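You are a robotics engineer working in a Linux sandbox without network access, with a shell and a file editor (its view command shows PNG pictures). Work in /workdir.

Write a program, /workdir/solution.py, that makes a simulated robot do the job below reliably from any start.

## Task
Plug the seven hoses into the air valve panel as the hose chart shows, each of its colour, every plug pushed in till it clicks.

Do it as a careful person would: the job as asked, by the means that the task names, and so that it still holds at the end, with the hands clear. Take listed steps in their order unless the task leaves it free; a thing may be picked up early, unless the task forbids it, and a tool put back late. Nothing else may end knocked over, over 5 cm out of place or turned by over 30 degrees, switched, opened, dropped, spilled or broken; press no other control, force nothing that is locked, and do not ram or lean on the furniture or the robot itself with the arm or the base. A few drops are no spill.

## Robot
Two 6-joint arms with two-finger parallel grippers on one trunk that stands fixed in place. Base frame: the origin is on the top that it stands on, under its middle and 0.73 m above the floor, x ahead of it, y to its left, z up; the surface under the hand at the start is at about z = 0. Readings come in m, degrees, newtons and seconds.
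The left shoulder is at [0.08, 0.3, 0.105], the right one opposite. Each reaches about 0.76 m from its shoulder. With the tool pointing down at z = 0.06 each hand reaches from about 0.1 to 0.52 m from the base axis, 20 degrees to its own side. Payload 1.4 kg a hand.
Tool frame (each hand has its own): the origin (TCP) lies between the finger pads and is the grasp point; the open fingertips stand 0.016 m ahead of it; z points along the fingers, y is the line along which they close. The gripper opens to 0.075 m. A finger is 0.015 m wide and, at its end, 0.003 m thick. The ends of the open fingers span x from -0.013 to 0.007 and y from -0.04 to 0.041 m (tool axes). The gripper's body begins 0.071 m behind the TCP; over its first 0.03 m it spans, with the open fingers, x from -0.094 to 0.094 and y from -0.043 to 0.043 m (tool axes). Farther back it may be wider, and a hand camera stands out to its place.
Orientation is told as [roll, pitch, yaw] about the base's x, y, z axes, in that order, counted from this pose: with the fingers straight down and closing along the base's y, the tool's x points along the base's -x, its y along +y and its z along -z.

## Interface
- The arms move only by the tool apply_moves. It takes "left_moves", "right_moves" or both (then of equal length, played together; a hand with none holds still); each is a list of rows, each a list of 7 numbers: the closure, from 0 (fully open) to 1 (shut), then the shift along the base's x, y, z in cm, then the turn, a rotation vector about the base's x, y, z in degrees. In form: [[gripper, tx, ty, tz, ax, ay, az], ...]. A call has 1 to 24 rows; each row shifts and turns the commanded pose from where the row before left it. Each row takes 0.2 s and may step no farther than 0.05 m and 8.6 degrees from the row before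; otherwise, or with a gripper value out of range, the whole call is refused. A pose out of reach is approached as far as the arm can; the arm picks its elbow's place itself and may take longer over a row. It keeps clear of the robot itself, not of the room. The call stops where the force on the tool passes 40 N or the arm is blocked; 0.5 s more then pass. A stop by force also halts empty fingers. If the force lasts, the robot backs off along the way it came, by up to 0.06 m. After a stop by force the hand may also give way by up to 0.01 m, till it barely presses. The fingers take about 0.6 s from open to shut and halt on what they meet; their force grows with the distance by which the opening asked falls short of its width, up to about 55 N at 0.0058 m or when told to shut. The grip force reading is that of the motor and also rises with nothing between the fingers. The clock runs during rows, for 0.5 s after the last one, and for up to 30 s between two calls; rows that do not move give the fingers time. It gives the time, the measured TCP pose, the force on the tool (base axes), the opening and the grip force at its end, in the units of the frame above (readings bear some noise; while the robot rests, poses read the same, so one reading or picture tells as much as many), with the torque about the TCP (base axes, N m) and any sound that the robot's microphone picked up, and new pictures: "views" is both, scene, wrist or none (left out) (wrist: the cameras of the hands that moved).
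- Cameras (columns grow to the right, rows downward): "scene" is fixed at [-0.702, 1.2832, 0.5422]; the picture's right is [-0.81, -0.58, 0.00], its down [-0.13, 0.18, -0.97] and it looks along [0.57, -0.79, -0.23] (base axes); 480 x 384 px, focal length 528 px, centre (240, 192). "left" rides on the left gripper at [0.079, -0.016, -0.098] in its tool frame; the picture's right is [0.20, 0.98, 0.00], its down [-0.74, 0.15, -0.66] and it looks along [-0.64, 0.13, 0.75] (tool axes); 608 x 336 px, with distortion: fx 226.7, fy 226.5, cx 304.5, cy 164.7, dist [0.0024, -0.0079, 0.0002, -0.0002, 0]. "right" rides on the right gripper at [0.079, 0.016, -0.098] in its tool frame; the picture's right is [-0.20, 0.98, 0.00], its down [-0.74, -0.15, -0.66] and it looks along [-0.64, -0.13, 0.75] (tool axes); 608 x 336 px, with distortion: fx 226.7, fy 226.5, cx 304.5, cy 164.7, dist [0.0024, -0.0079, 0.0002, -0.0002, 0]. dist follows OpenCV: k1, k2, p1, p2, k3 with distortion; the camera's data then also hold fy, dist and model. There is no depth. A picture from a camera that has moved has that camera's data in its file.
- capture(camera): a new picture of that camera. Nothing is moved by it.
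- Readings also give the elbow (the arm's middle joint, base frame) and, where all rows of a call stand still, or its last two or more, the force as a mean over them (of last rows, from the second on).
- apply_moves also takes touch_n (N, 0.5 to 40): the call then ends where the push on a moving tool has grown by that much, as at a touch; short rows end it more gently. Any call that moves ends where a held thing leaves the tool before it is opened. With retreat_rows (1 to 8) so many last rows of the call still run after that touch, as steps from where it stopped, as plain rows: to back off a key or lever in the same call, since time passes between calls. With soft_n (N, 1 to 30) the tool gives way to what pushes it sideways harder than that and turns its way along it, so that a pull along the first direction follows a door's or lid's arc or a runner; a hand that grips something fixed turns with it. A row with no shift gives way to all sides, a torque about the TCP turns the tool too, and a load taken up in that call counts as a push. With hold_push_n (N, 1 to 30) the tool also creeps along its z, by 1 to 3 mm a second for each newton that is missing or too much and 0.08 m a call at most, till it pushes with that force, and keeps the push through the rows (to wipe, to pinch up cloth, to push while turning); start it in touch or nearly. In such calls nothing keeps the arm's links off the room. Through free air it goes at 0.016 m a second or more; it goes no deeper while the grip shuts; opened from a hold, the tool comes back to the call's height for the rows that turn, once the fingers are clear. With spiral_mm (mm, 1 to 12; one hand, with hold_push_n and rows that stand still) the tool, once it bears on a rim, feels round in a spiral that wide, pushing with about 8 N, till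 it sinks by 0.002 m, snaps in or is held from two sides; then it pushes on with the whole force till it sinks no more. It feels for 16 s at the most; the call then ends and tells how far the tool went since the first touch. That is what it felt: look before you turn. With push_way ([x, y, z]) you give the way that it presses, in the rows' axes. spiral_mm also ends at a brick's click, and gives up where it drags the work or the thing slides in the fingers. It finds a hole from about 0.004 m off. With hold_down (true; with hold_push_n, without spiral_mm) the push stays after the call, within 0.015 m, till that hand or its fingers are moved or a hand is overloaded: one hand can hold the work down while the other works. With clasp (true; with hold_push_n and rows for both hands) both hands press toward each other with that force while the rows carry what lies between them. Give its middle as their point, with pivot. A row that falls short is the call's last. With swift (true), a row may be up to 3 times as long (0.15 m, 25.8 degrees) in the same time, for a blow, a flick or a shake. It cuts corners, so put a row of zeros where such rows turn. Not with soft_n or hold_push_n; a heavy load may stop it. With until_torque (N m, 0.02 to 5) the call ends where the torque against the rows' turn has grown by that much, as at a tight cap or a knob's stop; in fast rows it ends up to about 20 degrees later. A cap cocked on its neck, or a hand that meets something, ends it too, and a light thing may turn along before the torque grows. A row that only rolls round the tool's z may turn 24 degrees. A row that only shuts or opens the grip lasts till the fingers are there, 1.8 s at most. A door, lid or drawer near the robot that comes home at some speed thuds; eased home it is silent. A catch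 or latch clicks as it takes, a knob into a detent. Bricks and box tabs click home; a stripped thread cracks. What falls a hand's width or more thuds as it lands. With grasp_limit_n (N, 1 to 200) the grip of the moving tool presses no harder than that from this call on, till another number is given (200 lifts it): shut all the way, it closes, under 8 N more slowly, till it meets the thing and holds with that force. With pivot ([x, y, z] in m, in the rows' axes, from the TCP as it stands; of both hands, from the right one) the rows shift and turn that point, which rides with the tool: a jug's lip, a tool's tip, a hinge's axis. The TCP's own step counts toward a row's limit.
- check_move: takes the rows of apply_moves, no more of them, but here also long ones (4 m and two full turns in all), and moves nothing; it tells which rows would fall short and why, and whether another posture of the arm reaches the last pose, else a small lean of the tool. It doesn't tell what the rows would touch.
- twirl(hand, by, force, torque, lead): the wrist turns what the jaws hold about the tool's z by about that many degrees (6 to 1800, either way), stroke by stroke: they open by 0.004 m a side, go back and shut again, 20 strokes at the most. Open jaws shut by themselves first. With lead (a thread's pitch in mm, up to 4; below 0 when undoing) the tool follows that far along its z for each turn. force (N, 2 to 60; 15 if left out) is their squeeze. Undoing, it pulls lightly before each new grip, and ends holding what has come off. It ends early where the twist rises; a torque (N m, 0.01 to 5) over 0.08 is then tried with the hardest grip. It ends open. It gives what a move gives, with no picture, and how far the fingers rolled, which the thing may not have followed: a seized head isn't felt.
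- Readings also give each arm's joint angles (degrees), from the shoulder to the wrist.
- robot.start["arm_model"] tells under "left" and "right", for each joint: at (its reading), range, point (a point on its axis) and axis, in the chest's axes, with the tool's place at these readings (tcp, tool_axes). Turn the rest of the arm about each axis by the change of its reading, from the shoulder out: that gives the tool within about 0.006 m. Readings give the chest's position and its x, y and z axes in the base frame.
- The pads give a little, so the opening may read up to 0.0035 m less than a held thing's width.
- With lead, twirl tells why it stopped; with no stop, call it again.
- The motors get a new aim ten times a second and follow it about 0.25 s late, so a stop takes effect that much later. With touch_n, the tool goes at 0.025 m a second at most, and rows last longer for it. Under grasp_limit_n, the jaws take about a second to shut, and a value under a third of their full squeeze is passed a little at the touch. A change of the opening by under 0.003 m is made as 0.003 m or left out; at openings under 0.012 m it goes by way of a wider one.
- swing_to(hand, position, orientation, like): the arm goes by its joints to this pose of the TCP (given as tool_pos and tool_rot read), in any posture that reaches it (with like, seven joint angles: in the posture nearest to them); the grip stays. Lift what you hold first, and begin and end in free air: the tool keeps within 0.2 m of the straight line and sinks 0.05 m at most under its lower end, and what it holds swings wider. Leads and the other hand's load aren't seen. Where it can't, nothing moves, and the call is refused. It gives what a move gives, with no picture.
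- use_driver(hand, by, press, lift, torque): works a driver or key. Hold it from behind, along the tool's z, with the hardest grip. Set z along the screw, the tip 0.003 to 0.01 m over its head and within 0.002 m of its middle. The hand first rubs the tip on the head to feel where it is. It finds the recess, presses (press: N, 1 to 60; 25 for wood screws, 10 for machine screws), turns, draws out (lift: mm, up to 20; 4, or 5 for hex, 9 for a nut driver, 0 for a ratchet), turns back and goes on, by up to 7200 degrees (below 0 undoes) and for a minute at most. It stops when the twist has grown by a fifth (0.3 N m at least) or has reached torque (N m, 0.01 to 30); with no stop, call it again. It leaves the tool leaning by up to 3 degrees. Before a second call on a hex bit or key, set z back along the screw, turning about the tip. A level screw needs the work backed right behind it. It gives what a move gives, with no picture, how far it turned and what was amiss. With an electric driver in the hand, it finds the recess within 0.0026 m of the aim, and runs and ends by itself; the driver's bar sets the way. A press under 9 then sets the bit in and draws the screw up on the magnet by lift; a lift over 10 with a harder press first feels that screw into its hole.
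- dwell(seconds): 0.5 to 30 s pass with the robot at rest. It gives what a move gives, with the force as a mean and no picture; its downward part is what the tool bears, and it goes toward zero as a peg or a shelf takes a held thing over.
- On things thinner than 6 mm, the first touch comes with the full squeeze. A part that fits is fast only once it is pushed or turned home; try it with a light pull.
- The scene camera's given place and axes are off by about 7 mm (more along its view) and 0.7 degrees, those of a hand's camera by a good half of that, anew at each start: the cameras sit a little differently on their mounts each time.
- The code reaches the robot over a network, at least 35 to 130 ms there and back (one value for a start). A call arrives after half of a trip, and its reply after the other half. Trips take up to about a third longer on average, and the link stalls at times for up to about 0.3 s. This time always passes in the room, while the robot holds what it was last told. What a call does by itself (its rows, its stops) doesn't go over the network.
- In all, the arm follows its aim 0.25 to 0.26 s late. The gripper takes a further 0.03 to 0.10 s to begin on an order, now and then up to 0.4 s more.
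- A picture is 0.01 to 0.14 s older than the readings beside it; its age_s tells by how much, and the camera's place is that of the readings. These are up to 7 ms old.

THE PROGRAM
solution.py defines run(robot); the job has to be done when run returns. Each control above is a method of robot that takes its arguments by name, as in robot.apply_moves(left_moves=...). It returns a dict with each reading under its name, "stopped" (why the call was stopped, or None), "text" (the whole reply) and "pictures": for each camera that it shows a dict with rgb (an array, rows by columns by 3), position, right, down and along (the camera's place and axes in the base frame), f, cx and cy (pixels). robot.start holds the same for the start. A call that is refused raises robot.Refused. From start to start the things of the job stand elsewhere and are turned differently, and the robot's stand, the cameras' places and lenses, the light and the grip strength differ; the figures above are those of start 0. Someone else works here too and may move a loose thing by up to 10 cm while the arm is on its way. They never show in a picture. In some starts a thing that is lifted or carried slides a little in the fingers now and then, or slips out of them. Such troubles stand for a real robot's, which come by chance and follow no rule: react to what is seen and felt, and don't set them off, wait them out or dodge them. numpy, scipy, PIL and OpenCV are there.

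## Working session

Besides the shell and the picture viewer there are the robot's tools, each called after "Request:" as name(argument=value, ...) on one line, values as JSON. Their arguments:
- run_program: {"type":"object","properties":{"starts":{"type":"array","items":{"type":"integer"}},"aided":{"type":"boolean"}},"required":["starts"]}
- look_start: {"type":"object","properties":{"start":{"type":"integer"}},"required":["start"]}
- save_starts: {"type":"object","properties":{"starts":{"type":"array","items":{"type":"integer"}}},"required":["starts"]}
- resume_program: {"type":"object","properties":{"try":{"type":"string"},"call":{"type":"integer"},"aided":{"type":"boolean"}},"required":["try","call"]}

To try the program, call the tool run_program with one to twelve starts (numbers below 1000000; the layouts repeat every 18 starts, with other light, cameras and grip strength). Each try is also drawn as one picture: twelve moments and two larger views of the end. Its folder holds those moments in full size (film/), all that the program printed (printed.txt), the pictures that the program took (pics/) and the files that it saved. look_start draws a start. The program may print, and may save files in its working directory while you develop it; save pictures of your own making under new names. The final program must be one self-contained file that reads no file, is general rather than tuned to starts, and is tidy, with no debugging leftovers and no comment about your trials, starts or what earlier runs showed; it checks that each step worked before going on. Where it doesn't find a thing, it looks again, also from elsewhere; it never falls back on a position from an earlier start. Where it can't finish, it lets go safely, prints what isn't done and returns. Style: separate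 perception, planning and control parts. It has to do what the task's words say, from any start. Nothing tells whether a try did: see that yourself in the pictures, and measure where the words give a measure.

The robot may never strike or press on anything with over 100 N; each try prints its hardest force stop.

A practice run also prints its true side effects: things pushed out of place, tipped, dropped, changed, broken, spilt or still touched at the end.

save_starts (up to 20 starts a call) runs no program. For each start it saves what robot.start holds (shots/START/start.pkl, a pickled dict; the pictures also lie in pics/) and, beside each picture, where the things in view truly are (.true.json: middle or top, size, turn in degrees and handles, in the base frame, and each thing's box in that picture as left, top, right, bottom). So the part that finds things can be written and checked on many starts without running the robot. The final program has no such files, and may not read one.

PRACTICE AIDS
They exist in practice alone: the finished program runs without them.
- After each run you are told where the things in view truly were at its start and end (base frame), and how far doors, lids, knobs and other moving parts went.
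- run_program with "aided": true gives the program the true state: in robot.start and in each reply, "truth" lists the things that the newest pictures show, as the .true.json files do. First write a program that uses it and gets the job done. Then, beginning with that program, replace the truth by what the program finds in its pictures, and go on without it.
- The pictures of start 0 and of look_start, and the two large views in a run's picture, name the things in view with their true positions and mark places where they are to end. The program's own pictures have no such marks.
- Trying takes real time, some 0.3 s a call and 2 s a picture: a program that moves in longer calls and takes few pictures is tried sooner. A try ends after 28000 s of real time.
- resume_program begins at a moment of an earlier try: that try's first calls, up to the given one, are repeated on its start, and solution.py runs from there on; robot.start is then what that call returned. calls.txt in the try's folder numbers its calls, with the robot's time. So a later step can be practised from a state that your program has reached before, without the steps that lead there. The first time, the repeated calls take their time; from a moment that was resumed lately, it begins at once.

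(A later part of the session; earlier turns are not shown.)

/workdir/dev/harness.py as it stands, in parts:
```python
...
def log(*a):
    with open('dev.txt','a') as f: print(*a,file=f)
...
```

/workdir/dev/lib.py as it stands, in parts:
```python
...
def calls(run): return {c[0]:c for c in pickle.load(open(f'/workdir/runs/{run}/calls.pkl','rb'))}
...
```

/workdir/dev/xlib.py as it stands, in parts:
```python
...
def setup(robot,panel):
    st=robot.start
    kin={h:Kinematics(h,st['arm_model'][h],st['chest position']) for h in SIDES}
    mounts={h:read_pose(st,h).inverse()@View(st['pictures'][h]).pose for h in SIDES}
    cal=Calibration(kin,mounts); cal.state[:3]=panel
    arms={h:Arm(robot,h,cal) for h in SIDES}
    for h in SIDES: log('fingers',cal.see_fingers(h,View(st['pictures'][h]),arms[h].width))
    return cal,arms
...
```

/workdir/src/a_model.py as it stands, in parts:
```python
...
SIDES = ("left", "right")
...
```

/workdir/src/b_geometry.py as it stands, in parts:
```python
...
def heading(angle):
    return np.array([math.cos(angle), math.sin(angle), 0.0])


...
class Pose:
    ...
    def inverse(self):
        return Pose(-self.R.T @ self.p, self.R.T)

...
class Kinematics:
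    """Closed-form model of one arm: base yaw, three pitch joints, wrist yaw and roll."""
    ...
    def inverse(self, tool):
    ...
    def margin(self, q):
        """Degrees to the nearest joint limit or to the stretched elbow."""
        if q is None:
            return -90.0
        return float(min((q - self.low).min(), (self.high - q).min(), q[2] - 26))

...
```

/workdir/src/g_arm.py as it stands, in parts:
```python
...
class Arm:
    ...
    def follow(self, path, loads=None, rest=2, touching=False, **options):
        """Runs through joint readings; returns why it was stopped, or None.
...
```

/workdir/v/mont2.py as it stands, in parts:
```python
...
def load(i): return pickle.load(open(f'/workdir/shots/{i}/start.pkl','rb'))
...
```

```bash
cd /workdir; cat src/g_arm.py dev/harness.py dev/xlib.py dev/mk.sh dev/lib.py
```

```text
# ======================================================================================
# Control
# ======================================================================================

def read_pose(reply, side):
    R = Rotation.from_euler("xyz", reply[side + "_tool_rot"], degrees=True).as_matrix()
    return Pose(np.array(reply[side + "_tool_pos"]), R @ np.diag([-1.0, 1.0, -1.0]))


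def line(start, end, step=0.03, angle=0.11):
    """Poses on the straight way to the end, without the start."""
    twist = start.twist_to(end)
    count = max(1, math.ceil(np.linalg.norm(twist[:3]) / step), math.ceil(np.linalg.norm(twist[3:]) / angle))
    return [start.moved(twist * k / count) for k in range(1, count + 1)]


class Arm:
    """Moves one tool to true poses; each joint is led by as much as its friction holds it back."""

    FRICTION = np.array([0.36, 0.68, 0.98, 0.95, 0.5, 0.55])
    STIFFNESS = np.radians([80.0, 80.0, 80.0, 10.0, 10.0, 10.0])

    def __init__(self, robot, side, calibration):
        self.robot, self.side, self.calibration = robot, side, calibration
        self.kinematics = calibration.kinematics[side]
        self.lead, self.load, self.closure = np.zeros(6), np.zeros(6), 0.0
        self._read(robot.start)
        self.goal = self.q

    def _read(self, reply):
        self.reply = reply
        self.q = self.kinematics.inverse(read_pose(reply, self.side))
        self.width = reply[self.side + "_grip_width"]
        self.force = np.array(reply[self.side + "_contact_force"])
        self.calibration.arm_moved(self.side, self.q)

    @property
    def tool(self):
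        return self.calibration.tool(self.side, self.q)

    def _rows(self, path, loads):
        """Rows that lead the joints along a path, with the aim and the lead that they end on."""
        rows, lead, last = [], self.lead, self.goal
        aim = self.kinematics.forward(last + lead + self.load)
        for q, load in zip(path, loads):
            lead = np.clip(lead + 8 * (q - last), -self.FRICTION, self.FRICTION)
            last = q
            for pose in line(aim, self.kinematics.forward(q + lead + load), 0.048, 0.145):
                twist = aim.twist_to(pose)
                rows.append([self.closure, *(twist[:3] * 100), *np.degrees(twist[3:])])
                aim = pose
        return rows, lead

    def load_for(self, q, point, force):
        """How far the joints' aims must lie ahead for the tool to press with a force at a point."""
        _, at, axes = self.kinematics.chain(q)
        return np.cross(axes, point - at) @ force / self.STIFFNESS

    def send(self, rows, **options):
        moves = {self.side + "_moves": [[float(v) for v in row] for row in rows]}
        self._read(self.robot.apply_moves(**moves, **options))
        return self.reply

    def still(self, count=1):
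        return [[self.closure, 0, 0, 0, 0, 0, 0]] * count

    def follow(self, path, loads=None, rest=2, touching=False, **options):
        """Runs through joint readings; returns why it was stopped, or None.

        In free air it starts from where the arm is; in touch, from where it was last aimed.
        """
        if not touching:
            self.goal = self.q
        loads = [np.zeros(6)] * len(path) if loads is None else loads
        rows, self.lead = self._rows(path, loads)
        rows += self.still(rest)
        self.goal, self.load = path[-1], loads[-1]
        for first in range(0, len(rows), 24):
            stopped = self.send(rows[first:first + 24], **options)["stopped"]
            if stopped:
                self.goal, self.load = self.q, np.zeros(6)
                if "now the measured one" in stopped:
                    self.lead = np.zeros(6)
                return stopped
        return None

    def move(self, poses, **options):
        return self.follow([self.calibration.joints(self.side, pose) for pose in poses], **options)

    def settle(self, pose, tolerance=0.0005, tries=4):
        """Corrects until the tool rests at the pose; returns the distance left."""
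        for _ in range(tries):
            twist = self.tool.twist_to(pose)
            if np.linalg.norm(twist[:3]) < tolerance and np.linalg.norm(twist[3:]) < 20 * tolerance:
                break
            self.move([pose])
        return np.linalg.norm(self.tool.p - pose.p)

    def grip(self, opening, **options):
        self.closure = 1 - opening / FULL_OPENING
        self.send(self.still(), **options)

    def look(self):
        view = View(self.robot.capture(camera=self.side)["pictures"][self.side])
        view.blocked = gripper_mask(view.at(self.calibration.mount(self.side)), self.side, self.width)
        return view.at(self.calibration.camera(self.side, self.q))


# ---------------- dev harness ----------------
import pickle, time, traceback, os
np.set_printoptions(suppress=True, precision=2, linewidth=200)
def log(*a):
    with open('dev.txt','a') as f: print(*a,file=f)
class Spy:
    def __init__(s,robot,n0=0):
        s.r=robot; s.start=robot.start; s.Refused=robot.Refused; s.calls=[]; s.n=n0
    def __getattr__(s,name):
        if name.startswith('__'): raise AttributeError(name)
        f=getattr(s.r,name)
        def g(**k):
            r=f(**k); s.n+=1; s.calls.append((s.n,name,k,r))
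            if r.get('stopped'): log('   [%d] STOP'%s.n,r['stopped'])
            for l in r['text'].split('\n'):
                if not l.startswith(('left_','right_','time_s','chest','left joints','right joints')) and name!='capture' and l.strip(): log('   [%d] >'%s.n,l[:300])
            return r
        return g
    def save(s): pickle.dump(s.calls,open('calls.pkl','wb'))
    def __reduce__(s): return (dict,())
def checkpoint(spy,name,state):
    pickle.dump(state,open('ck_%s.pkl'%name,'wb')); log('== checkpoint',name,'call',spy.n)
def run(robot):
    spy=Spy(robot,globals().get('N0',0))
    try: main(spy)
    except Exception: log(traceback.format_exc()); print(traceback.format_exc()[-600:])
    finally: spy.save()
import sys, types
def _register():
    m=types.ModuleType('<run_path>'); m.__dict__.update(globals()); sys.modules['<run_path>']=m
_run=run
def run(robot): _register(); _run(robot)
def restore(robot,path):
    state=pickle.load(open('/workdir/runs/'+path,'rb'))
    for arm in (state[1].values() if isinstance(state,tuple) else state.arms.values()): arm.robot=robot; arm._read(robot.start); arm.load=getattr(arm,'load',np.zeros(6)); arm.goal=getattr(arm,'goal',arm.q)
    return state

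def grasp_R(a,b,phi):
    a=unit(np.asarray(a,float)); b=unit(b-a*(a@b)); y=np.cross(b,a); c,s=math.cos(phi),math.sin(phi)
    return np.column_stack([c*a-s*b,y,s*a+c*b])
def lean(h_deg,tilt):
    return Rotation.from_euler('yz',[-tilt,h_deg],degrees=True).as_matrix()@np.diag([-1.,1,-1])
def setup(robot,panel):
    st=robot.start
    kin={h:Kinematics(h,st['arm_model'][h],st['chest position']) for h in SIDES}
    mounts={h:read_pose(st,h).inverse()@View(st['pictures'][h]).pose for h in SIDES}
    cal=Calibration(kin,mounts); cal.state[:3]=panel
    arms={h:Arm(robot,h,cal) for h in SIDES}
    for h in SIDES: log('fingers',cal.see_fingers(h,View(st['pictures'][h]),arms[h].width))
    return cal,arms
def jgo(arm,pose,**k):
    q=arm.calibration.joints(arm.side,pose); assert arm.kinematics.margin(q)>2,('margin',q)
    n=max(2,int(np.abs(q-arm.q).max()/5)+1)
    arm.follow([arm.q+(q-arm.q)*t/n for t in range(1,n+1)],**k); rep(arm,pose,'jgo')
def lgo(arm,pose,step=0.03,**k):
    P=line(arm.tool,pose,step); m=min(arm.kinematics.margin(arm.calibration.joints(arm.side,p)) for p in P); assert m>2,('margin',m)
    s=arm.move(P,**k); rep(arm,pose,'lgo'); return s
def rep(arm,pose,tag):
    q=arm.calibration.joints(arm.side,pose)
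    log('[%d]'%arm.robot.n,tag,arm.side,'err mm',(arm.tool.p-pose.p)*1000,'dq',arm.q-q,'F',arm.force,'w',arm.width)
def settle(arm,pose,tol=0.0005,n=4):
    for _ in range(n):
        if np.linalg.norm(arm.tool.p-pose.p)<tol: break
        arm.move([pose]); rep(arm,pose,'settle')
def seepanel(arm,filled=()):
    v=arm.look(); n=arm.calibration.see_panel(arm.side,arm.q,v,filled)
    log('[%d]'%arm.robot.n,'panel',arm.side,n,arm.calibration.state[:3]*1000)
    return v.at(arm.calibration.camera(arm.side,arm.q))
def truth(arm,name='plug'):
    return [(t['name'],np.array(t['centre']),t.get('tilt')) for t in arm.robot.calls[-1][3].get('truth',[]) if name in t['name']]
def push_q(arm,q,point,F):
    T,at,ax=arm.kinematics.chain(q)
    return q+(np.cross(ax,point-at)@F)/arm.STIFFNESS
def rawq(arm,q_from,q_to,n=1,hold=0,**k):
    rows=[]; a=arm.kinematics.forward(q_from)
    for t in range(1,n+1):
        P=arm.kinematics.forward(q_from+(q_to-q_from)*t/n); tw=a.twist_to(P); rows.append([arm.closure,*(tw[:3]*100),*np.degrees(tw[3:])]); a=P
    return arm.send(rows+arm.still(hold),**k)
def fitheld(arm,colour,held,spread=(0.002,0.001,0.002,0.02,0.1,0.3),reaches=(6,4,3,2,2)):
    v=arm.look(); v.blocked=gripper_mask(v.at(arm.calibration.mount(arm.side)),arm.side,arm.width,1)
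    p,share,cov=fit_plug([v],colour,arm.tool@held,spread,reaches); h=arm.tool.inverse()@p
    log('[%d]'%arm.robot.n,'held',h.p*1000,'phi %.1f'%math.degrees(math.atan2(h.R[2,2],h.R[0,2])),h.R[1,2].round(2),'share %.2f'%share,'w',arm.width,arm.reply[arm.side+'_grasp_force'])
    return h
def held_at(p,phi):
    a=np.array([math.cos(phi),0,math.sin(phi)]); y=np.array([0,1.,0]); return Pose(np.array(p,float),np.column_stack([np.cross(y,a),y,a]))
def tplug(arm,colour,off=(0.007,0.001,0)):
    r=arm.robot.calls[-1][3]; T=arm.tool
    P=[t for t in r['truth'] if t['name']==colour+' hose plug']
    if not P: return
    t=min(P,key=lambda t:np.linalg.norm(np.array(t['centre'])-T.p))
    log('      truth',t['centre'],'tilt',t['tilt'],'in tool',T.local(np.array(t['centre'])+off)*1000,'lean',round(math.degrees(math.acos(-T.R[2,2])),1),'F',arm.reply.get(arm.side+'_mean force'),'w',arm.width,arm.reply[arm.side+'_grasp_force'])
#!/bin/bash
# mk.sh experiment.py : build solution.py for an experiment
cd /workdir; cat src/*.py dev/harness.py dev/xlib.py "$@" > solution.py; python3 -c "import ast;ast.parse(open('/workdir/solution.py').read())"
import pickle,glob,sys,time,json
exec(''.join(open(f).read() for f in sorted(glob.glob('/workdir/src/[a-z]_*.py'))))
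np.set_printoptions(suppress=True,precision=2,linewidth=170)
def rq(r,h): return np.delete(np.array(r[h+'_joint angles']),2)
def rpose(r,h): return Pose(np.array(r[h+'_tool_pos']),Rotation.from_euler('xyz',r[h+'_tool_rot'],degrees=True).as_matrix()@np.diag([-1.,1,-1]))
import types
_m=types.ModuleType('<run_path>'); _m.__dict__.update(globals()); sys.modules['<run_path>']=_m
def loadck(p): return pickle.load(open('/workdir/runs/'+p,'rb'))
def calls(run): return {c[0]:c for c in pickle.load(open(f'/workdir/runs/{run}/calls.pkl','rb'))}
def zoom(view,centre,half,sc,marks=(),flip=True):
    "crop around a 3D point; marks = list of (points3d, bgr)"
    c=np.rint(view.project(centre)).astype(int); hw,hh=(half,half) if np.isscalar(half) else half
    M=np.array([[sc,0,-(c[0]-hw)*sc+(sc-1)/2],[0,sc,-(c[1]-hh)*sc+(sc-1)/2]],float)
    im=cv2.warpAffine(np.ascontiguousarray(view.rgb[...,::-1]),M,(int(2*hw*sc),int(2*hh*sc)),flags=cv2.INTER_CUBIC)
    for pts,col in marks:
        for p in view.project(np.atleast_2d(pts)):
            q=M@np.r_[p,1]; cv2.circle(im,(int(round(q[0])),int(round(q[1]))),1,col,-1)
    return im[::-1,::-1].copy() if flip else im
def plugpts(view,P):
    pts=plug_outline(view,P)[0]
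    ring=np.array([heading(a) for a in np.arange(12)*np.pi/6])*STEM_RADIUS+UP*STEM_END
    return P.apply(np.vstack([pts,ring]))
def held_at(p,phi):
    a=np.array([math.cos(phi),0,math.sin(phi)]); y=np.array([0,1.,0]); return Pose(np.array(p,float),np.column_stack([np.cross(y,a),y,a]))
```

```bash
cd /workdir; cat dev/x7.py dev/x8.py dev/x9.py dev/x10.py dev/x11.py dev/x12.py; cat v/show.py; ls shots/0 shots/0/pics; cat shots/0/pics/*scene*.true.json | head -c 2500
```

```text
N0=13
def main(robot):
    cal,arms,_=restore(robot,'009_start2/ck_a.pkl'); L,R=arms['left'],arms['right']
    L.lead=np.array([-1,-1,1,-1,-1,-1])*L.FRICTION
    c=np.array([0.201,0.162,0.00635]); a=unit(np.array([0.095,-0.995,0]))
    phi=math.radians(155); E=np.array([0.001,0,0.0105])
    def tool_for(c,a,up=0.0):
        Rm=grasp_R(a,UP,phi); return Pose(c-a*BODY_HALF-Rm@E+UP*up,Rm)
    L.closure=1-0.03/0.075
    jgo(L,tool_for(c,a,0.06)); 
    v=L.look(); plug=plug_pose(c,a)
    plug,share,cov=fit_plug([v],'blue',plug,[0.001,0.01,0.01,0.2,0.02,0.5],(12,8,5,3,2)); log('plug',plug.p*1000,plug.R[:,2],share)
    c=plug.p; a=unit(plug.R[:,2]*[1,1,0])
    T=tool_for(c,a,0.018); lgo(L,T); v=L.look()
    p2,share,cov=fit_plug([v],'blue',plug,[0.001,0.003,0.003,0.1,0.02,0.5]); log('plug',p2.p*1000,p2.R[:,2],share)
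    T=tool_for(c,a,-0.008); lgo(L,T,step=0.004,touch_n=3,rest=0); log('tcp',L.tool.p*1000,'E in tool',L.tool.local(c-a*BODY_HALF)*1000)
    L.grip(0.0,grasp_limit_n=5); log('w',L.width,L.reply['left_grasp_force'],L.force)
    held=held_at(E+BODY_HALF*np.array([math.cos(phi),0,math.sin(phi)]),phi)
    lgo(L,L.tool.shifted(UP*0.06)); fitheld(L,'blue',held); tplug(L,'blue')
    W=cal.panel.apply([PLATE[0],0.02,0]); b=cal.panel.R[:,0]
    def at(ang,gap,tilt=0,up=0):
        Rm=lean(math.degrees(math.atan2(b[1],b[0])),tilt); a=b*math.cos(ang)-UP*math.sin(ang)
        tip=W-b*0.003*math.sin(ang)+UP*(0.003*math.cos(ang)+up)
        return Pose(tip-a*(0.0384+gap)-Rm@E,Rm),a,tip
    A=math.radians(25)
    jgo(L,at(A,0.012,0,0.03)[0]); seepanel(L); lgo(L,at(A,0.008)[0]); L.look(); tplug(L,'blue')
    checkpoint(robot,'a',(cal,arms,held))
    first=True
    for seg in ([(25,0.004,0),(25,0,1.5),(25,0,3)],[(a,0,3) for a in (30,35,40,45)],[(a,0,3) for a in (50,55,60,65)],[(a,0,3) for a in (70,75,80,85,90)],[(90,-0.002,5),(90,-0.004,7)],[(90,-0.006,9)],[(90,-0.008,11)]):
        Q,Ld=[],[]
        for ang,gap,f in seg:
            T,a,tip=at(math.radians(ang),gap,(ang-25)/6.5); q=cal.joints('left',T); Q.append(q); Ld.append(L.load_for(q,tip,a*f))
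        L.follow(Q,Ld,touching=not first); first=False; rep(L,T,'arc %d'%ang); L.look(); tplug(L,'blue')
    L.follow([L.q,cal.joints('left',L.tool.shifted(UP*0.02-b*0.005))],touching=True); L.look(); tplug(L,'blue')
    checkpoint(robot,'b',(cal,arms,held))
N0=25
def main(robot):
    cal,arms,held=restore(robot,'013_start2/ck_a.pkl'); L,R=arms['left'],arms['right']
    E=np.array([0.001,0,0.0105])
    W=cal.panel.apply([-0.1049,0.0,0]); b=cal.panel.R[:,0]
    def at(ang,gap,tilt=0,up=0):
        Rm=lean(math.degrees(math.atan2(b[1],b[0])),tilt); a=b*math.cos(ang)-UP*math.sin(ang)
        tip=W-b*(gap+max(0.003*math.sin(ang),0.0068*math.sin(ang)-0.014*math.cos(ang)))+UP*(0.003*math.cos(ang)+up+0.013)
        return Pose(tip-a*0.0384-Rm@E,Rm),a,tip
    A=math.radians(25)
    lgo(L,L.tool.shifted(UP*0.02)); lgo(L,at(A,0.006)[0]); L.look(); tplug(L,'blue')
    first=True
    for seg in ([(25,0.003,0),(25,0,1.5),(25,0,2.5)],[(a,0,2.5) for a in (30,35,40)],[(a,0,2.5) for a in (45,50,55)],[(a,0,2.5) for a in (60,65,70)],[(a,0,2.5) for a in (75,80,85,90)],[(90,0,3.5)]):
        Q,Ld=[],[]
        for ang,gap,f in seg:
            T,a,tip=at(math.radians(ang),gap,(ang-25)/6.5); q=cal.joints('left',T); Q.append(q); Ld.append(L.load_for(q,tip,b*f))
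        L.follow(Q,Ld,touching=not first); first=False; rep(L,T,'arc %d'%ang); L.look(); tplug(L,'blue')
    L.follow([L.q,cal.joints('left',L.tool.shifted(UP*0.02-b*0.01))],touching=True); L.look(); tplug(L,'blue')
    checkpoint(robot,'b',(cal,arms,held))
N0=42
def main(robot):
    cal,arms,held=restore(robot,'014_start2/ck_b.pkl'); L,R=arms['left'],arms['right']
    L.grip(0.0,grasp_limit_n=200)
    held=held_at([0.0045,0,0.022],math.radians(80))
    held=fitheld(L,'blue',held,(0.002,0.001,0.002,0.01,0.02,0.05)); tplug(L,'blue')
    n=1; b=heading(math.radians(-25))
    def S(): return cal.panel.apply(np.r_[SOCKETS[n],COLLAR_TOP])
    def at(h):
        P=Pose(S()+UP*(h+STEM_END),np.column_stack([-b,np.cross(-UP,-b),-UP])); return P@held.inverse()
    def tip(): return (L.tool@held).apply(UP*STEM_END)
    def say(t): log('[%d]'%robot.n,t,'tip',(tip()-S())*1000,'axis',(L.tool@held).R[:,2],'F',L.reply.get('left_mean force',L.force),L.reply['left_moment'],'w',L.width)
    lgo(L,L.tool.shifted(UP*0.03)); lgo(L,at(0.02)); seepanel(L)
    held=fitheld(L,'blue',held,(0.001,0.001,0.001,0.01,0.01,0.05)); tplug(L,'blue')
    lgo(L,at(0.004),step=0.005); seepanel(L); say('near'); settle(L,at(0.003),0.0006,3); say('near'); L.look(); tplug(L,'blue')
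    checkpoint(robot,'c',(cal,arms,held))
    first=True
    for h,f in ((0,0),(-0.002,0),(-0.004,1),(-0.006,2),(-0.008,4),(-0.008,7),(-0.008,10),(-0.009,13),(-0.010,16),(-0.011,19)):
        q=cal.joints('left',at(h)); L.follow([q],[L.load_for(q,S(),-UP*f)],touching=not first); first=False; say('h %g f %g'%(h,f)); L.look(); tplug(L,'blue')
    L.follow([L.q],touching=True); say('relax')
    L.grip(0.025); lgo(L,L.tool.shifted(UP*0.07)); L.look(); tplug(L,'blue'); log(truth(L)[:3])
    checkpoint(robot,'d',(cal,arms,held))
N0=51
def main(robot):
    cal,arms,held=restore(robot,'015_start2/ck_c.pkl'); L,R=arms['left'],arms['right']
    n=1; b=heading(math.radians(-25))
    def S(): return cal.panel.apply(np.r_[SOCKETS[n],COLLAR_TOP])
    def at(h):
        P=Pose(S()+UP*(h+STEM_END),np.column_stack([-b,np.cross(-UP,-b),-UP])); return P@held.inverse()
    def tip(): return (L.tool@held).apply(UP*STEM_END)
    def say(t): log('[%d]'%robot.n,t,'t',L.reply['time_s'],'tip',(tip()-S())*1000,'axis',(L.tool@held).R[:,2],'F',L.reply.get('left_mean force',L.force),L.reply['left_moment'],'w',L.width)
    L.move([at(-0.002)]); say('down')
    L.send(L.still(5),hold_push_n=25,spiral_mm=3,push_way=[0,0,-1]); say('spiral'); L.look(); tplug(L,'blue')
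    L.goal=L.q; L.lead=L.lead*0
    L.send(L.still(3)); say('still')
    checkpoint(robot,'c2',(cal,arms,held))
    L.grip(0.025); lgo(L,L.tool.shifted(UP*0.07)); L.look(); tplug(L,'blue'); log(truth(L)[:3])
    checkpoint(robot,'d',(cal,arms,held))
N0=51
def main(robot):
    cal,arms,held=restore(robot,'015_start2/ck_c.pkl'); L,R=arms['left'],arms['right']
    n=1; b=heading(math.radians(-25))
    cam=cal.mount('left').p; ray=unit(held.apply(UP*STEM_END)-cam)
    held=held.shifted(-ray*0.0038/abs((L.tool.R@ray)[2]))
    def S(): return cal.panel.apply(np.r_[SOCKETS[n],COLLAR_TOP])
    def at(h,off=(0,0)):
        P=Pose(S()+UP*(h+STEM_END)+np.r_[off,0]*MM,np.column_stack([-b,np.cross(-UP,-b),-UP])); return P@held.inverse()
    def tip(): return (L.tool@held).apply(UP*STEM_END)
    def say(t): log('[%d]'%robot.n,t,'t',L.reply['time_s'],'tip',(tip()-S())*1000,'axis',(L.tool@held).R[:,2],'F',L.reply.get('left_mean force',L.force),L.reply['left_moment'],'w',L.width)
    for off in ((1.5,0),(0,1.5),(1,0),(0,-1),(-0.7,0),(0,0)):
        L.move([at(0.005,off)]); L.move([at(0.002,off)]); say('above %s'%(off,))
        first=True
        for h,f in ((0,0),(-0.002,0),(-0.004,0.5)):
            q=cal.joints('left',at(h,off)); L.follow([q],[L.load_for(q,S(),-UP*f)],touching=not first); first=False; say('  h %g f %g'%(h,f))
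        seepanel(L); say('   seen'); tplug(L,'blue')
        if off!=(0,0): L.follow([cal.joints('left',at(0.002,off))],touching=True)
    checkpoint(robot,'c',(cal,arms,held))
    for h,f in ((-0.006,1),(-0.008,2),(-0.009,4),(-0.010,7),(-0.011,10),(-0.012,13),(-0.013,16),(-0.014,19)):
        q=cal.joints('left',at(h)); L.follow([q],[L.load_for(q,S(),-UP*f)],touching=True); say('h %g f %g'%(h,f)); L.look(); tplug(L,'blue')
    L.follow([L.q],touching=True); say('relax')
    L.grip(0.025); lgo(L,L.tool.shifted(UP*0.07)); L.look(); tplug(L,'blue'); log(truth(L)[:3])
    checkpoint(robot,'d',(cal,arms,held))
N0=112
def main(robot):
    cal,arms,held=restore(robot,'017_start2/ck_d.pkl'); L,R=arms['left'],arms['right']
    L.grip(0.075)
    lgo(L,L.tool.shifted(UP*0.03))
    jgo(L,Pose(np.array([0.26,0.16,0.13]),lean(-80,25))); seepanel(L,(1,)); log(truth(L)[:2])
    jgo(L,Pose(np.array([0.22,0.12,0.15]),lean(-45,15))); seepanel(L,(1,))
    jgo(L,Pose(np.array([0.3,0.3,0.13]),lean(0,0)))
    jgo(R,Pose(np.array([0.3,-0.06,0.12]),lean(100,35))); seepanel(R,(1,))
    jgo(R,Pose(np.array([0.24,-0.03,0.15]),lean(40,15))); seepanel(R,(1,))
    checkpoint(robot,'e',(cal,arms,held))
import cv2,numpy as np,sys
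# usage: show.py out ncols scale files...   (wrist pictures are turned upright)
out,nc,sc=sys.argv[1],int(sys.argv[2]),float(sys.argv[3])
ims=[]
for f in sys.argv[4:]:
    crop=None
    if ':' in f: f,c=f.split(':'); crop=list(map(int,c.split(',')))
    im=cv2.imread(f)
    if crop: im=im[crop[1]:crop[3],crop[0]:crop[2]]
    if 'scene' not in f and ('left' in f or 'right' in f): im=im[::-1,::-1]
    im=cv2.resize(im,None,fx=sc,fy=sc,interpolation=cv2.INTER_CUBIC if sc>1 else cv2.INTER_AREA)
    cv2.putText(im,f.split('/')[-1][:-4],(3,12),0,0.45,(0,255,0),1)
    ims.append(im)
h=max(i.shape[0] for i in ims); w=max(i.shape[1] for i in ims)
ims=[np.pad(i,((0,h-i.shape[0]),(0,w-i.shape[1]),(0,0))) for i in ims]
while len(ims)%nc: ims.append(np.zeros_like(ims[0]))
cv2.imwrite(out,np.vstack([np.hstack(ims[k:k+nc]) for k in range(0,len(ims),nc)]))
shots/0:
pics
start.pkl

shots/0/pics:
000_left.json
000_left.png
000_left.true.json
000_right.json
000_right.png
000_right.true.json
000_scene.json
000_scene.png
000_scene.true.json
{"time_s": 0.0, "things": [{"name": "blue air hose", "centre": [0.094, 0.084, 0.003], "corners": [[0.104, 0.023, 0.006], [0.143, 0.045, 0.006], [0.089, 0.13, 0.002], [0.059, 0.112, 0.002]], "top_z": 0.007, "box": [254, 253, 273, 269]}, {"name": "blue hose plug", "centre": [0.195, -0.242, 0.006], "size": [0.013, 0.013, 0.046], "yaw": 134.0, "tilt": 90, "foot_top_z": [0.0, 0.013], "box": [286, 225, 297, 230]}, {"name": "blue air hose", "centre": [0.329, -0.396, 0.003], "corners": [[0.339, -0.439, 0.002], [0.359, -0.341, 0.006], [0.314, -0.335, 0.006], [0.306, -0.435, 0.002]], "top_z": 0.007, "box": [268, 211, 293, 217]}, {"name": "blue hose plug", "centre": [0.317, -0.315, 0.006], "size": [0.013, 0.013, 0.046], "yaw": 156.0, "tilt": 90, "foot_top_z": [0.0,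 0.013]}, {"name": "blue hose plug", "centre": [0.362, -0.321, 0.006], "size": [0.013, 0.013, 0.046], "yaw": 143.0, "tilt": 90, "foot_top_z": [0.0, 0.013]}, {"name": "yellow air hose", "centre": [0.369, 0.246, 0.003], "corners": [[0.362, 0.16, 0.006], [0.406, 0.305, 0.002], [0.373, 0.314, 0.002], [0.319, 0.176, 0.006]], "top_z": 0.007, "box": [130, 249, 183, 266]}, {"name": "yellow hose plug", "centre": [0.312, 0.156, 0.006], "size": [0.013, 0.013, 0.046], "yaw": 0.0, "tilt": 90, "foot_top_z": [0.0, 0.013], "box": [183, 250, 197, 256]}, {"name": "yellow hose plug", "centre": [0.355, 0.14, 0.006], "size": [0.013, 0.013, 0.046], "yaw": 131.0, "tilt": 90, "foot_top_z": [0.0, 0.013], "box": [176, 246, 190, 252]}, {"name": "yellow air hose", "centre": [0.431, -0.45, 0.003], "corners": [[0.434, -0.52, 0.002], [0.469, -0.373, 0.006], [0.425, -0.364, 0.006], [0.404, -0.514, 0.002]], "top_z": 0.007, "box": [249, 203, 282, 211]}, {"name": "yellow hose plug", "centre": [0.429, -0.344, 0.006], "size": [0.013, 0.013, 0.046], "yaw": 141.0, "tilt": 90, "foot_top_z": [0.0, 0.013]}, {"name": "yellow hose plug", "centre": [0.473, -0.352, 0.006], "size": [0.013, 0.013, 0.046], "yaw": 143.0, "tilt": 90, "foot_top_z": [0.0, 0.013]}, {"name": "red air hose", "centre": [0.417, 0.275, 0.017], "corners": [[0.397, 0.208, 0.012], [0.442, 0.211, 0.007], [0.417, 0.333, 0.023], [0.417, 0.333, 0.027]], "top_z": 0.043, "box": [120, 247, 157, 262]}, {"name": "red hose plug", "centre": [0.391, 0.189, 0.008], "size": [0.013, 0.013, 0.046], "yaw": -17.0, "tilt": 80, "foot_top_z": [-0.002, 0.018], "box": [156, 248, 170, 252]}, {"name": "red hose plug", "centre": [0.447, 0.19, 0.007], "size": [0.013, 0.013, 0.046], "yaw": 15.0, "tilt": 90, "foo
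```

View /workdir/start0/pics/000_scene.png

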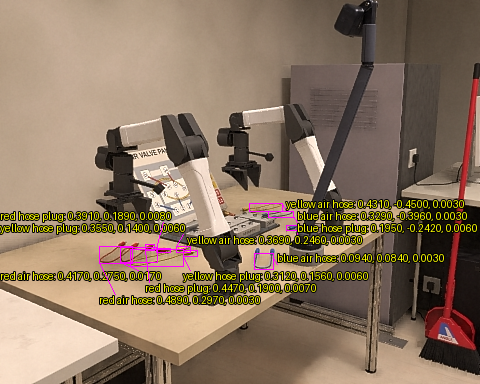

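View /workdir/start0/pics/000_left.png

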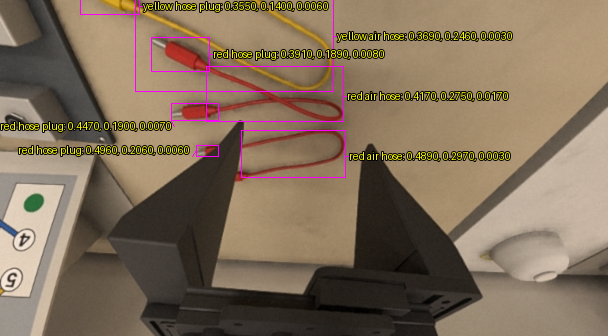

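```bash
cd /workdir; cat > dev/tab.py <<'E'
import json,numpy as np,collections
names=collections.Counter()
for s in range(18):
    T={}
    for c in ('scene','left','right'):
        for t in json.load(open(f'shots/{s}/pics/000_{c}.true.json'))['things']:
            T[(t['name'],tuple(t.get('centre',t.get('top',[0]))))]=t
    for k in T: names[k[0]]+=1
    print(s,[(t['name'][:14],t.get('centre'),t.get('size'),t.get('yaw')) for t in T.values() if 'hose plug' not in t['name'] and 'air hose' not in t['name'] and 'socket' not in t['name'] and 'button' not in t['name']], sum('hose plug' in k[0] for k in T))
print(names)
E
python3 dev/tab.py | cut -c1-330
```

```text
0 [] 10
1 [] 10
2 [] 10
3 [] 10
4 [] 10
5 [] 11
6 [] 10
7 [] 10
8 [] 10
9 [] 10
10 [] 11
11 [('hose chart', [0.673, -0.089, 0.133], [0.42, 0.193, 0.265], -89.0)] 7
12 [] 10
13 [] 10
14 [] 10
15 [] 10
16 [] 10
17 [] 10
Counter({'blue hose plug': 85, 'yellow hose plug': 71, 'blue air hose': 47, 'yellow air hose': 36, 'red hose plug': 23, 'red air hose': 22, 'hose chart': 1})
```

```bash
cd /workdir; cat > dev/t1.py <<'E'
exec(open('dev/lib.py').read())
st=pickle.load(open('shots/0/start.pkl','rb'))
K=Kinematics('left',st['arm_model']['left'],st['chest position'])
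print(K.base,K.low,K.high)
def lean(h_deg,tilt):
    return Rotation.from_euler('yz',[-tilt,h_deg],degrees=True).as_matrix()@np.diag([-1.,1,-1])
for z in (0.02,0.07,0.11,0.14,0.17,0.2):
  for tilt in (-25,-10,0,10,20,35):
    ok=[r for r in np.arange(0.05,0.7,0.005) if K.margin(K.inverse(Pose(np.array([K.base[0]+r,K.base[1],z]),lean(0,tilt))))>3]
    print(z,tilt,(round(ok[0],3),round(ok[-1],3)) if ok else None,end=' | ')
  print()
E
python3 dev/t1.py; python3 v/show.py v/o.png 3 1 shots/{10,13,16,11,3,5}/pics/000_scene.png
```

```text
[0.06 0.3  0.1 ] [-148.  -88.    2.  -88.    2. -118.] [173. 118. 175.  88. 178. 118.]
0.02 -25 (np.float64(0.05), np.float64(0.305)) | 0.02 -10 (np.float64(0.05), np.float64(0.4)) | 0.02 0 (np.float64(0.05), np.float64(0.46)) | 0.02 10 (np.float64(0.05), np.float64(0.5)) | 0.02 20 (np.float64(0.05), np.float64(0.545)) | 0.02 35 (np.float64(0.085), np.float64(0.61)) | 
0.07 -25 (np.float64(0.05), np.float64(0.24)) | 0.07 -10 (np.float64(0.05), np.float64(0.36)) | 0.07 0 (np.float64(0.05), np.float64(0.425)) | 0.07 10 (np.float64(0.05), np.float64(0.485)) | 0.07 20 (np.float64(0.05), np.float64(0.525)) | 0.07 35 (np.float64(0.06), np.float64(0.595)) | 
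0.11 -25 None | 0.11 -10 (np.float64(0.08), np.float64(0.295)) | 0.11 0 (np.float64(0.065), np.float64(0.385)) | 0.11 10 (np.float64(0.055), np.float64(0.46)) | 0.11 20 (np.float64(0.05), np.float64(0.505)) | 0.11 35 (np.float64(0.06), np.float64(0.58)) | 
0.14 -25 None | 0.14 -10 None | 0.14 0 (np.float64(0.11), np.float64(0.34)) | 0.14 10 (np.float64(0.085), np.float64(0.43)) | 0.14 20 (np.float64(0.07), np.float64(0.49)) | 0.14 35 (np.float64(0.06), np.float64(0.56)) | 
0.17 -25 None | 0.17 -10 None | 0.17 0 None | 0.17 10 (np.float64(0.125), np.float64(0.39)) | 0.17 20 (np.float64(0.095), np.float64(0.47)) | 0.17 35 (np.float64(0.07), np.float64(0.545)) | 
0.2 -25 None | 0.2 -10 None | 0.2 0 None | 0.2 10 (np.float64(0.205), np.float64(0.31)) | 0.2 20 (np.float64(0.13), np.float64(0.435)) | 0.2 35 (np.float64(0.085), np.float64(0.52)) | 
```

View /workdir/v/o.png

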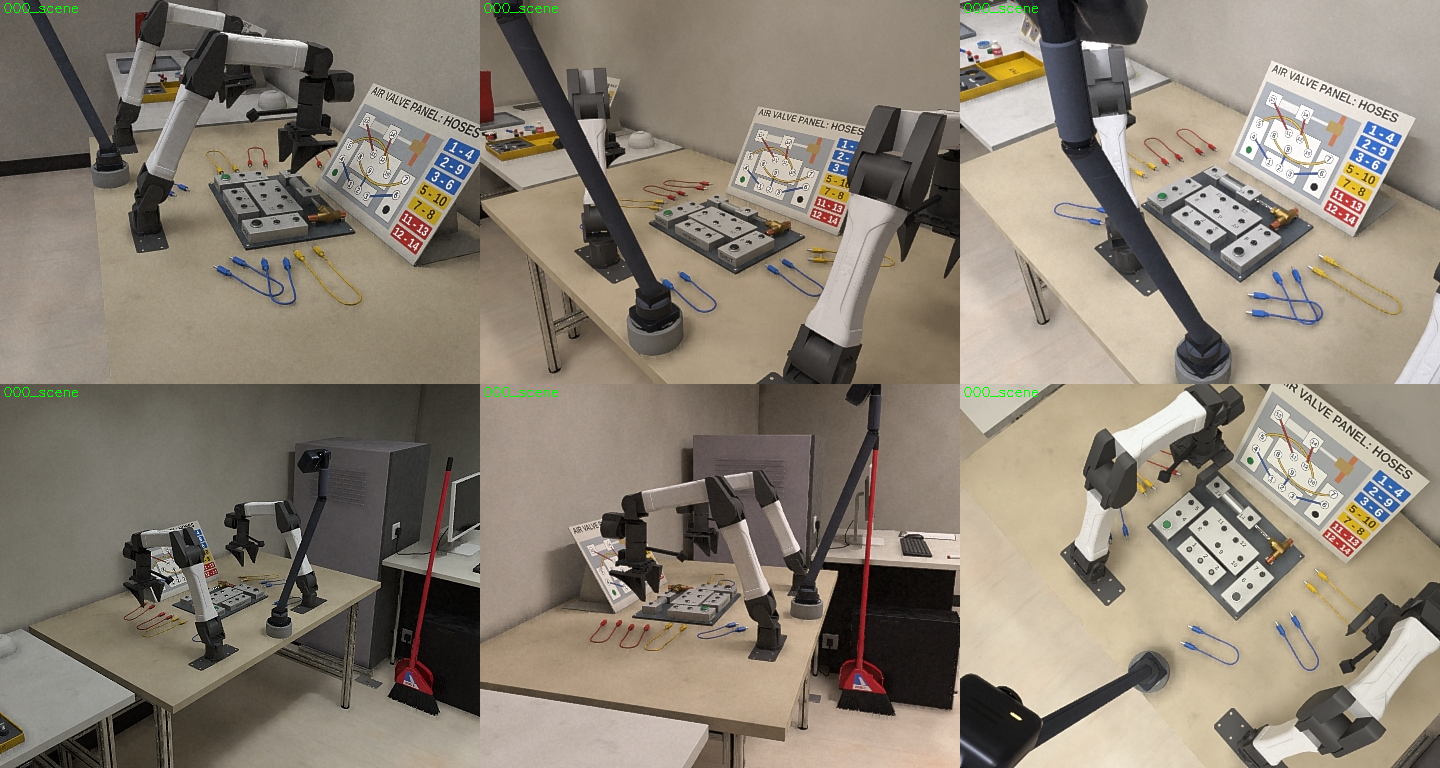

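```bash
cd /workdir; cat > dev/x13.py <<'E'
def main(robot):
    cal,arms=setup(robot,(0.36,0,0))
    out=[]
    for h in SIDES:
        arm=arms[h]; K=arm.kinematics
        for sw,r,z in ((0,0.32,0.14),(-35,0.32,0.14),(-65,0.29,0.14),(-70,0.16,0.135),(-20,0.16,0.135),(30,0.16,0.135),(80,0.16,0.135),(70,0.3,0.14),(35,0.32,0.14)):
            a=sw*K.sign; P=Pose(np.r_[K.base[:2],z]+r*heading(math.radians(a)),lean(a,0))
            q=K.inverse(P); n=max(2,int(np.abs(q-arm.q).max()/7)+1)
            arm.follow([arm.q+(q-arm.q)*t/n for t in range(1,n+1)]); log(h,sw,r,(arm.q-q),arm.reply['time_s'])
            c=robot.capture(camera=h)
            out.append((h,arm.q,arm.width,c['pictures'][h],c.get('truth')))
    pickle.dump((robot.start,out),open('survey.pkl','wb'))
    robot.calls.clear()
E
dev/mk.sh dev/x13.py
```

```text
(no output)
```

Request:
run_program(starts=[0,16], aided=true)

```text
start 0: the program ran to its end; ended at 40 s after 36 calls; force stops 0; side effects: none; picture: runs/019_start0/film.png
truly, at the start (base frame, m): blue air hose middle [0.094, 0.084, 0.003]; blue hose plug middle [0.195, -0.242, 0.006], turned 134.0 degrees; blue air hose middle [0.329, -0.396, 0.003]; blue hose plug middle [0.317, -0.315, 0.006], turned 156.0 degrees; blue hose plug middle [0.362, -0.321, 0.006], turned 143.0 degrees; yellow air hose middle [0.369, 0.246, 0.003]; yellow hose plug middle [0.312, 0.156, 0.006], turned 0.0 degrees; yellow hose plug middle [0.355, 0.14, 0.006], turned 131.0 degrees; yellow air hose middle [0.431, -0.45, 0.003]; yellow hose plug middle [0.429, -0.344, 0.006], turned 141.0 degrees; yellow hose plug middle [0.473, -0.352, 0.006], turned 143.0 degrees; red air hose middle [0.417, 0.275, 0.017]; red hose plug middle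 [0.391, 0.189, 0.008], turned -17.0 degrees; red hose plug middle [0.447, 0.19, 0.007], turned 15.0 degrees; red air hose middle [0.489, 0.297, 0.003]; red hose plug middle [0.496, 0.206, 0.006], turned 174.0 degrees
truly, at the end (base frame, m): blue air hose middle [0.094, 0.084, 0.003]; blue hose plug middle [0.195, -0.242, 0.006], turned 134.0 degrees; blue air hose middle [0.329, -0.396, 0.003]; blue hose plug middle [0.362, -0.321, 0.006], turned 143.0 degrees; yellow air hose middle [0.369, 0.246, 0.003]; yellow hose plug middle [0.312, 0.156, 0.006], turned 0.0 degrees; yellow hose plug middle [0.355, 0.14, 0.006], turned 131.0 degrees; yellow air hose middle [0.431, -0.45, 0.003]; yellow hose plug middle [0.429, -0.344, 0.006], turned 141.0 degrees; yellow hose plug middle [0.473, -0.352, 0.006], turned 143.0 degrees; red air hose middle [0.417, 0.275, 0.017]; red hose plug middle [0.391, 0.189, 0.008], turned -17.0 degrees; red hose plug middle [0.447, 0.19, 0.007], turned 15.0 degrees; red air hose middle [0.489, 0.297, 0.003]; red hose plug middle [0.539, 0.22, 0.006], turned 177.0 degrees

start 16: the program ran to its end; ended at 42 s after 36 calls; force stops 0; side effects: none; picture: runs/019_start16/film.png
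truly, at the start (base frame, m): blue air hose middle [0.06, 0.544, 0.003]; blue hose plug middle [0.078, 0.464, 0.006], turned -174.0 degrees; blue hose plug middle [0.117, 0.486, 0.006], turned -171.0 degrees; blue air hose middle [0.228, -0.032, 0.004]; blue hose plug middle [0.161, 0.015, 0.007], turned 39.0 degrees; blue hose plug middle [0.196, 0.043, 0.007], turned 39.0 degrees; blue air hose middle [0.242, -0.03, 0.006]; blue hose plug middle [0.263, 0.05, 0.007], turned -130.0 degrees; blue hose plug middle [0.299, 0.027, 0.007], turned 136.0 degrees; yellow air hose middle [0.294, 0.656, 0.003]; yellow hose plug middle [0.278, 0.55, 0.006], turned 152.0 degrees; yellow hose plug middle [0.323, 0.553, 0.006], turned 160.0 degrees; yellow air hose middle [0.371, -0.1, 0.003]; yellow hose plug middle [0.34, 0.002, 0.006], turned 157.0 degrees; yellow hose plug middle [0.385, 0.006, 0.006], turned 159.0 degrees; red air hose middle [0.402, 0.631, 0.003]
truly, at the end (base frame, m): blue air hose middle [0.06, 0.544, 0.003]; blue hose plug middle [0.078, 0.464, 0.006], turned -174.0 degrees; blue hose plug middle [0.117, 0.486, 0.006], turned -171.0 degrees; blue air hose middle [0.228, -0.032, 0.004]; blue hose plug middle [0.161, 0.015, 0.007], turned 39.0 degrees; blue hose plug middle [0.196, 0.043, 0.007], turned 39.0 degrees; blue air hose middle [0.242, -0.03, 0.006]; blue hose plug middle [0.263, 0.05, 0.007], turned -130.0 degrees; blue hose plug middle [0.299, 0.027, 0.007], turned 136.0 degrees; yellow air hose middle [0.294, 0.656, 0.003]; yellow hose plug middle [0.278, 0.55, 0.006], turned 152.0 degrees; yellow hose plug middle [0.323, 0.553, 0.006], turned 160.0 degrees; yellow air hose middle [0.371, -0.1, 0.003]; yellow hose plug middle [0.34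, 0.002, 0.006], turned 157.0 degrees; yellow hose plug middle [0.385, 0.006, 0.006], turned 159.0 degrees; red air hose middle [0.402, 0.631, 0.003]
```

```bash
cd /workdir; ls runs | tail -3; cat runs/019*/dev.txt
```

```text
018_start2
019_start0
019_start16
fingers True
fingers True
left 0 0.32 [-0.04  0.07  0.53  0.3  -0.4  -0.14] 1.4
left -35 0.32 [ 0.11 -0.76  0.54 -1.28  0.3   0.11] 3.7
left -65 0.29 [ 0.05  0.49  0.58 -0.27  0.01 -0.45] 5.8
left -70 0.16 [-0.19 -0.27 -0.57  0.05 -0.09  0.61] 7.9
left -20 0.16 [-0.79  1.17 -0.39 -0.29  0.71 -0.99] 10.6
left 30 0.16 [-1.16 -0.84 -0.18  1.92 -0.4  -0.06] 13.3
left 80 0.16 [ 1.23 -0.    0.25 -1.05  0.31  1.03] 15.8
left 70 0.3 [-0.11 -0.24  0.09  0.75 -0.29 -1.11] 17.9
left 35 0.32 [ 0.27 -0.31  0.31 -0.1  -0.2   0.07] 20.1
right 0 0.32 [ 0.04  0.3   0.39  0.41 -0.    0.24] 21.8
right -35 0.32 [ 0.1  -0.34  0.53 -1.59  0.09 -0.3 ] 23.8
right -65 0.29 [ 0.27 -0.05  0.35  0.4  -0.    0.17] 25.9
right -70 0.16 [-0.52 -0.37 -0.53  0.5  -0.   -0.12] 28.0
right -20 0.16 [ 0.11  0.23  0.5  -0.53  0.1  -0.09] 30.7
right 30 0.16 [ 0.03 -0.01 -0.94  1.15 -0.1   0.13] 33.4
right 80 0.16 [ 0.4   0.15  0.3  -0.85  0.3   0.2 ] 36.1
right 70 0.3 [ 0.22 -0.58  0.5   0.37 -0.4   0.32] 38.2
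right 35 0.32 [-0.05 -0.57  0.31 -0.04  0.1  -0.05] 40.2
fingers True
fingers True
left 0 0.32 [ 0.22  0.35  0.56  0.29 -0.6  -0.18] 3.0
left -35 0.32 [-0.08 -0.66 -0.6  -1.03  0.82  0.42] 5.3
left -65 0.29 [ 0.37  0.49  0.63  0.08 -0.3  -0.23] 7.4
left -70 0.16 [-0.08 -1.16 -0.25  0.51  0.31  0.62] 9.5
left -20 0.16 [-0.15  0.56  1.06 -0.32  0.02 -0.95] 12.2
left 30 0.16 [ 0.77 -0.12 -0.92  0.85  0.1   1.17] 14.9
left 80 0.16 [ 0.13  0.47 -0.   -0.57 -0.2   0.03] 17.6
left 70 0.3 [ 0.01 -0.96  0.83  0.04  0.    0.11] 19.6
left 35 0.32 [-0.1   0.19 -1.01  1.12 -0.2  -0.3 ] 21.7
right 0 0.32 [-0.06  0.26  0.04  0.5  -0.1  -0.16] 23.2
right -35 0.32 [ 0.31 -0.09  0.79 -1.1   0.    0.31] 25.5
right -65 0.29 [-0.31 -0.39 -0.32  0.3   0.2  -0.51] 27.6
right -70 0.16 [ 0.15 -0.53  0.06  0.17 -0.2   0.65] 29.7
right -20 0.16 [-0.07  0.89 -0.22 -0.27  0.4  -0.27] 32.4
right 30 0.16 [-0.54 -0.58  0.37  0.81 -0.21  0.56] 35.1
right 80 0.16 [ 0.78 -0.2  -0.14 -0.56  0.19 -0.42] 37.8
right 70 0.3 [ 0.14  0.22 -0.3   0.48 -0.4   0.24] 39.9
right 35 0.32 [ 0.65 -0.01 -0.26  0.27  0.   -0.05] 42.0
```

```bash
cd /workdir; ls -l --time-style=full-iso runs/019_start0/pics | sed -n '2p;$p'; ls -l --time-style=full-iso runs/019_start16/pics | sed -n '2p;$p';  ls -l --time-style=full-iso runs/019_start*/{dev.txt,film.png}; python3 v/show.py v/o.png 4 0.62 runs/019_start0/pics/*_left.png runs/019_start0/pics/*_right.png; python3 -c "
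import pickle
st,o=pickle.load(open('runs/019_start0/survey.pkl','rb'))
for x in o: print(x[0],len(x[4]),[ (t['name'],t['centre'],t.get('size'),t.get('yaw')) for t in x[4] if 'air hose' not in t['name'] and 'plug' not in t['name']])
" | cut -c1-400
```

```text
-rw-r--r-- 1 agent agent    278 1970-01-01 00:00:00.000000000 +0000 000_left.json
-rw-r--r-- 1 agent agent 312127 1970-01-01 00:00:00.000000000 +0000 042_right.png
-rw-r--r-- 1 agent agent    277 1970-01-01 00:00:00.000000000 +0000 000_left.json
-rw-r--r-- 1 agent agent 268116 1970-01-01 00:00:00.000000000 +0000 043_right.png
-rw-r--r-- 1 agent agent    1043 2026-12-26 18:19:05.474389082 +0000 runs/019_start0/dev.txt
-rw-r--r-- 1 agent agent  988323 1970-01-01 00:00:00.000000000 +0000 runs/019_start0/film.png
-rw-r--r-- 1 agent agent    1043 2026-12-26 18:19:10.389657899 +0000 runs/019_start16/dev.txt
-rw-r--r-- 1 agent agent 1140733 1970-01-01 00:00:00.000000000 +0000 runs/019_start16/film.png
left 16 []
left 16 []
left 16 []
left 16 []
left 16 []
left 16 []
left 16 []
left 16 []
left 16 []
right 16 []
right 16 [('hose chart', [0.636, -0.136, 0.133], [0.42, 0.193, 0.265], -85.0)]
right 14 []
right 16 []
right 16 []
right 15 []
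right 12 []
right 12 []
right 15 []
```

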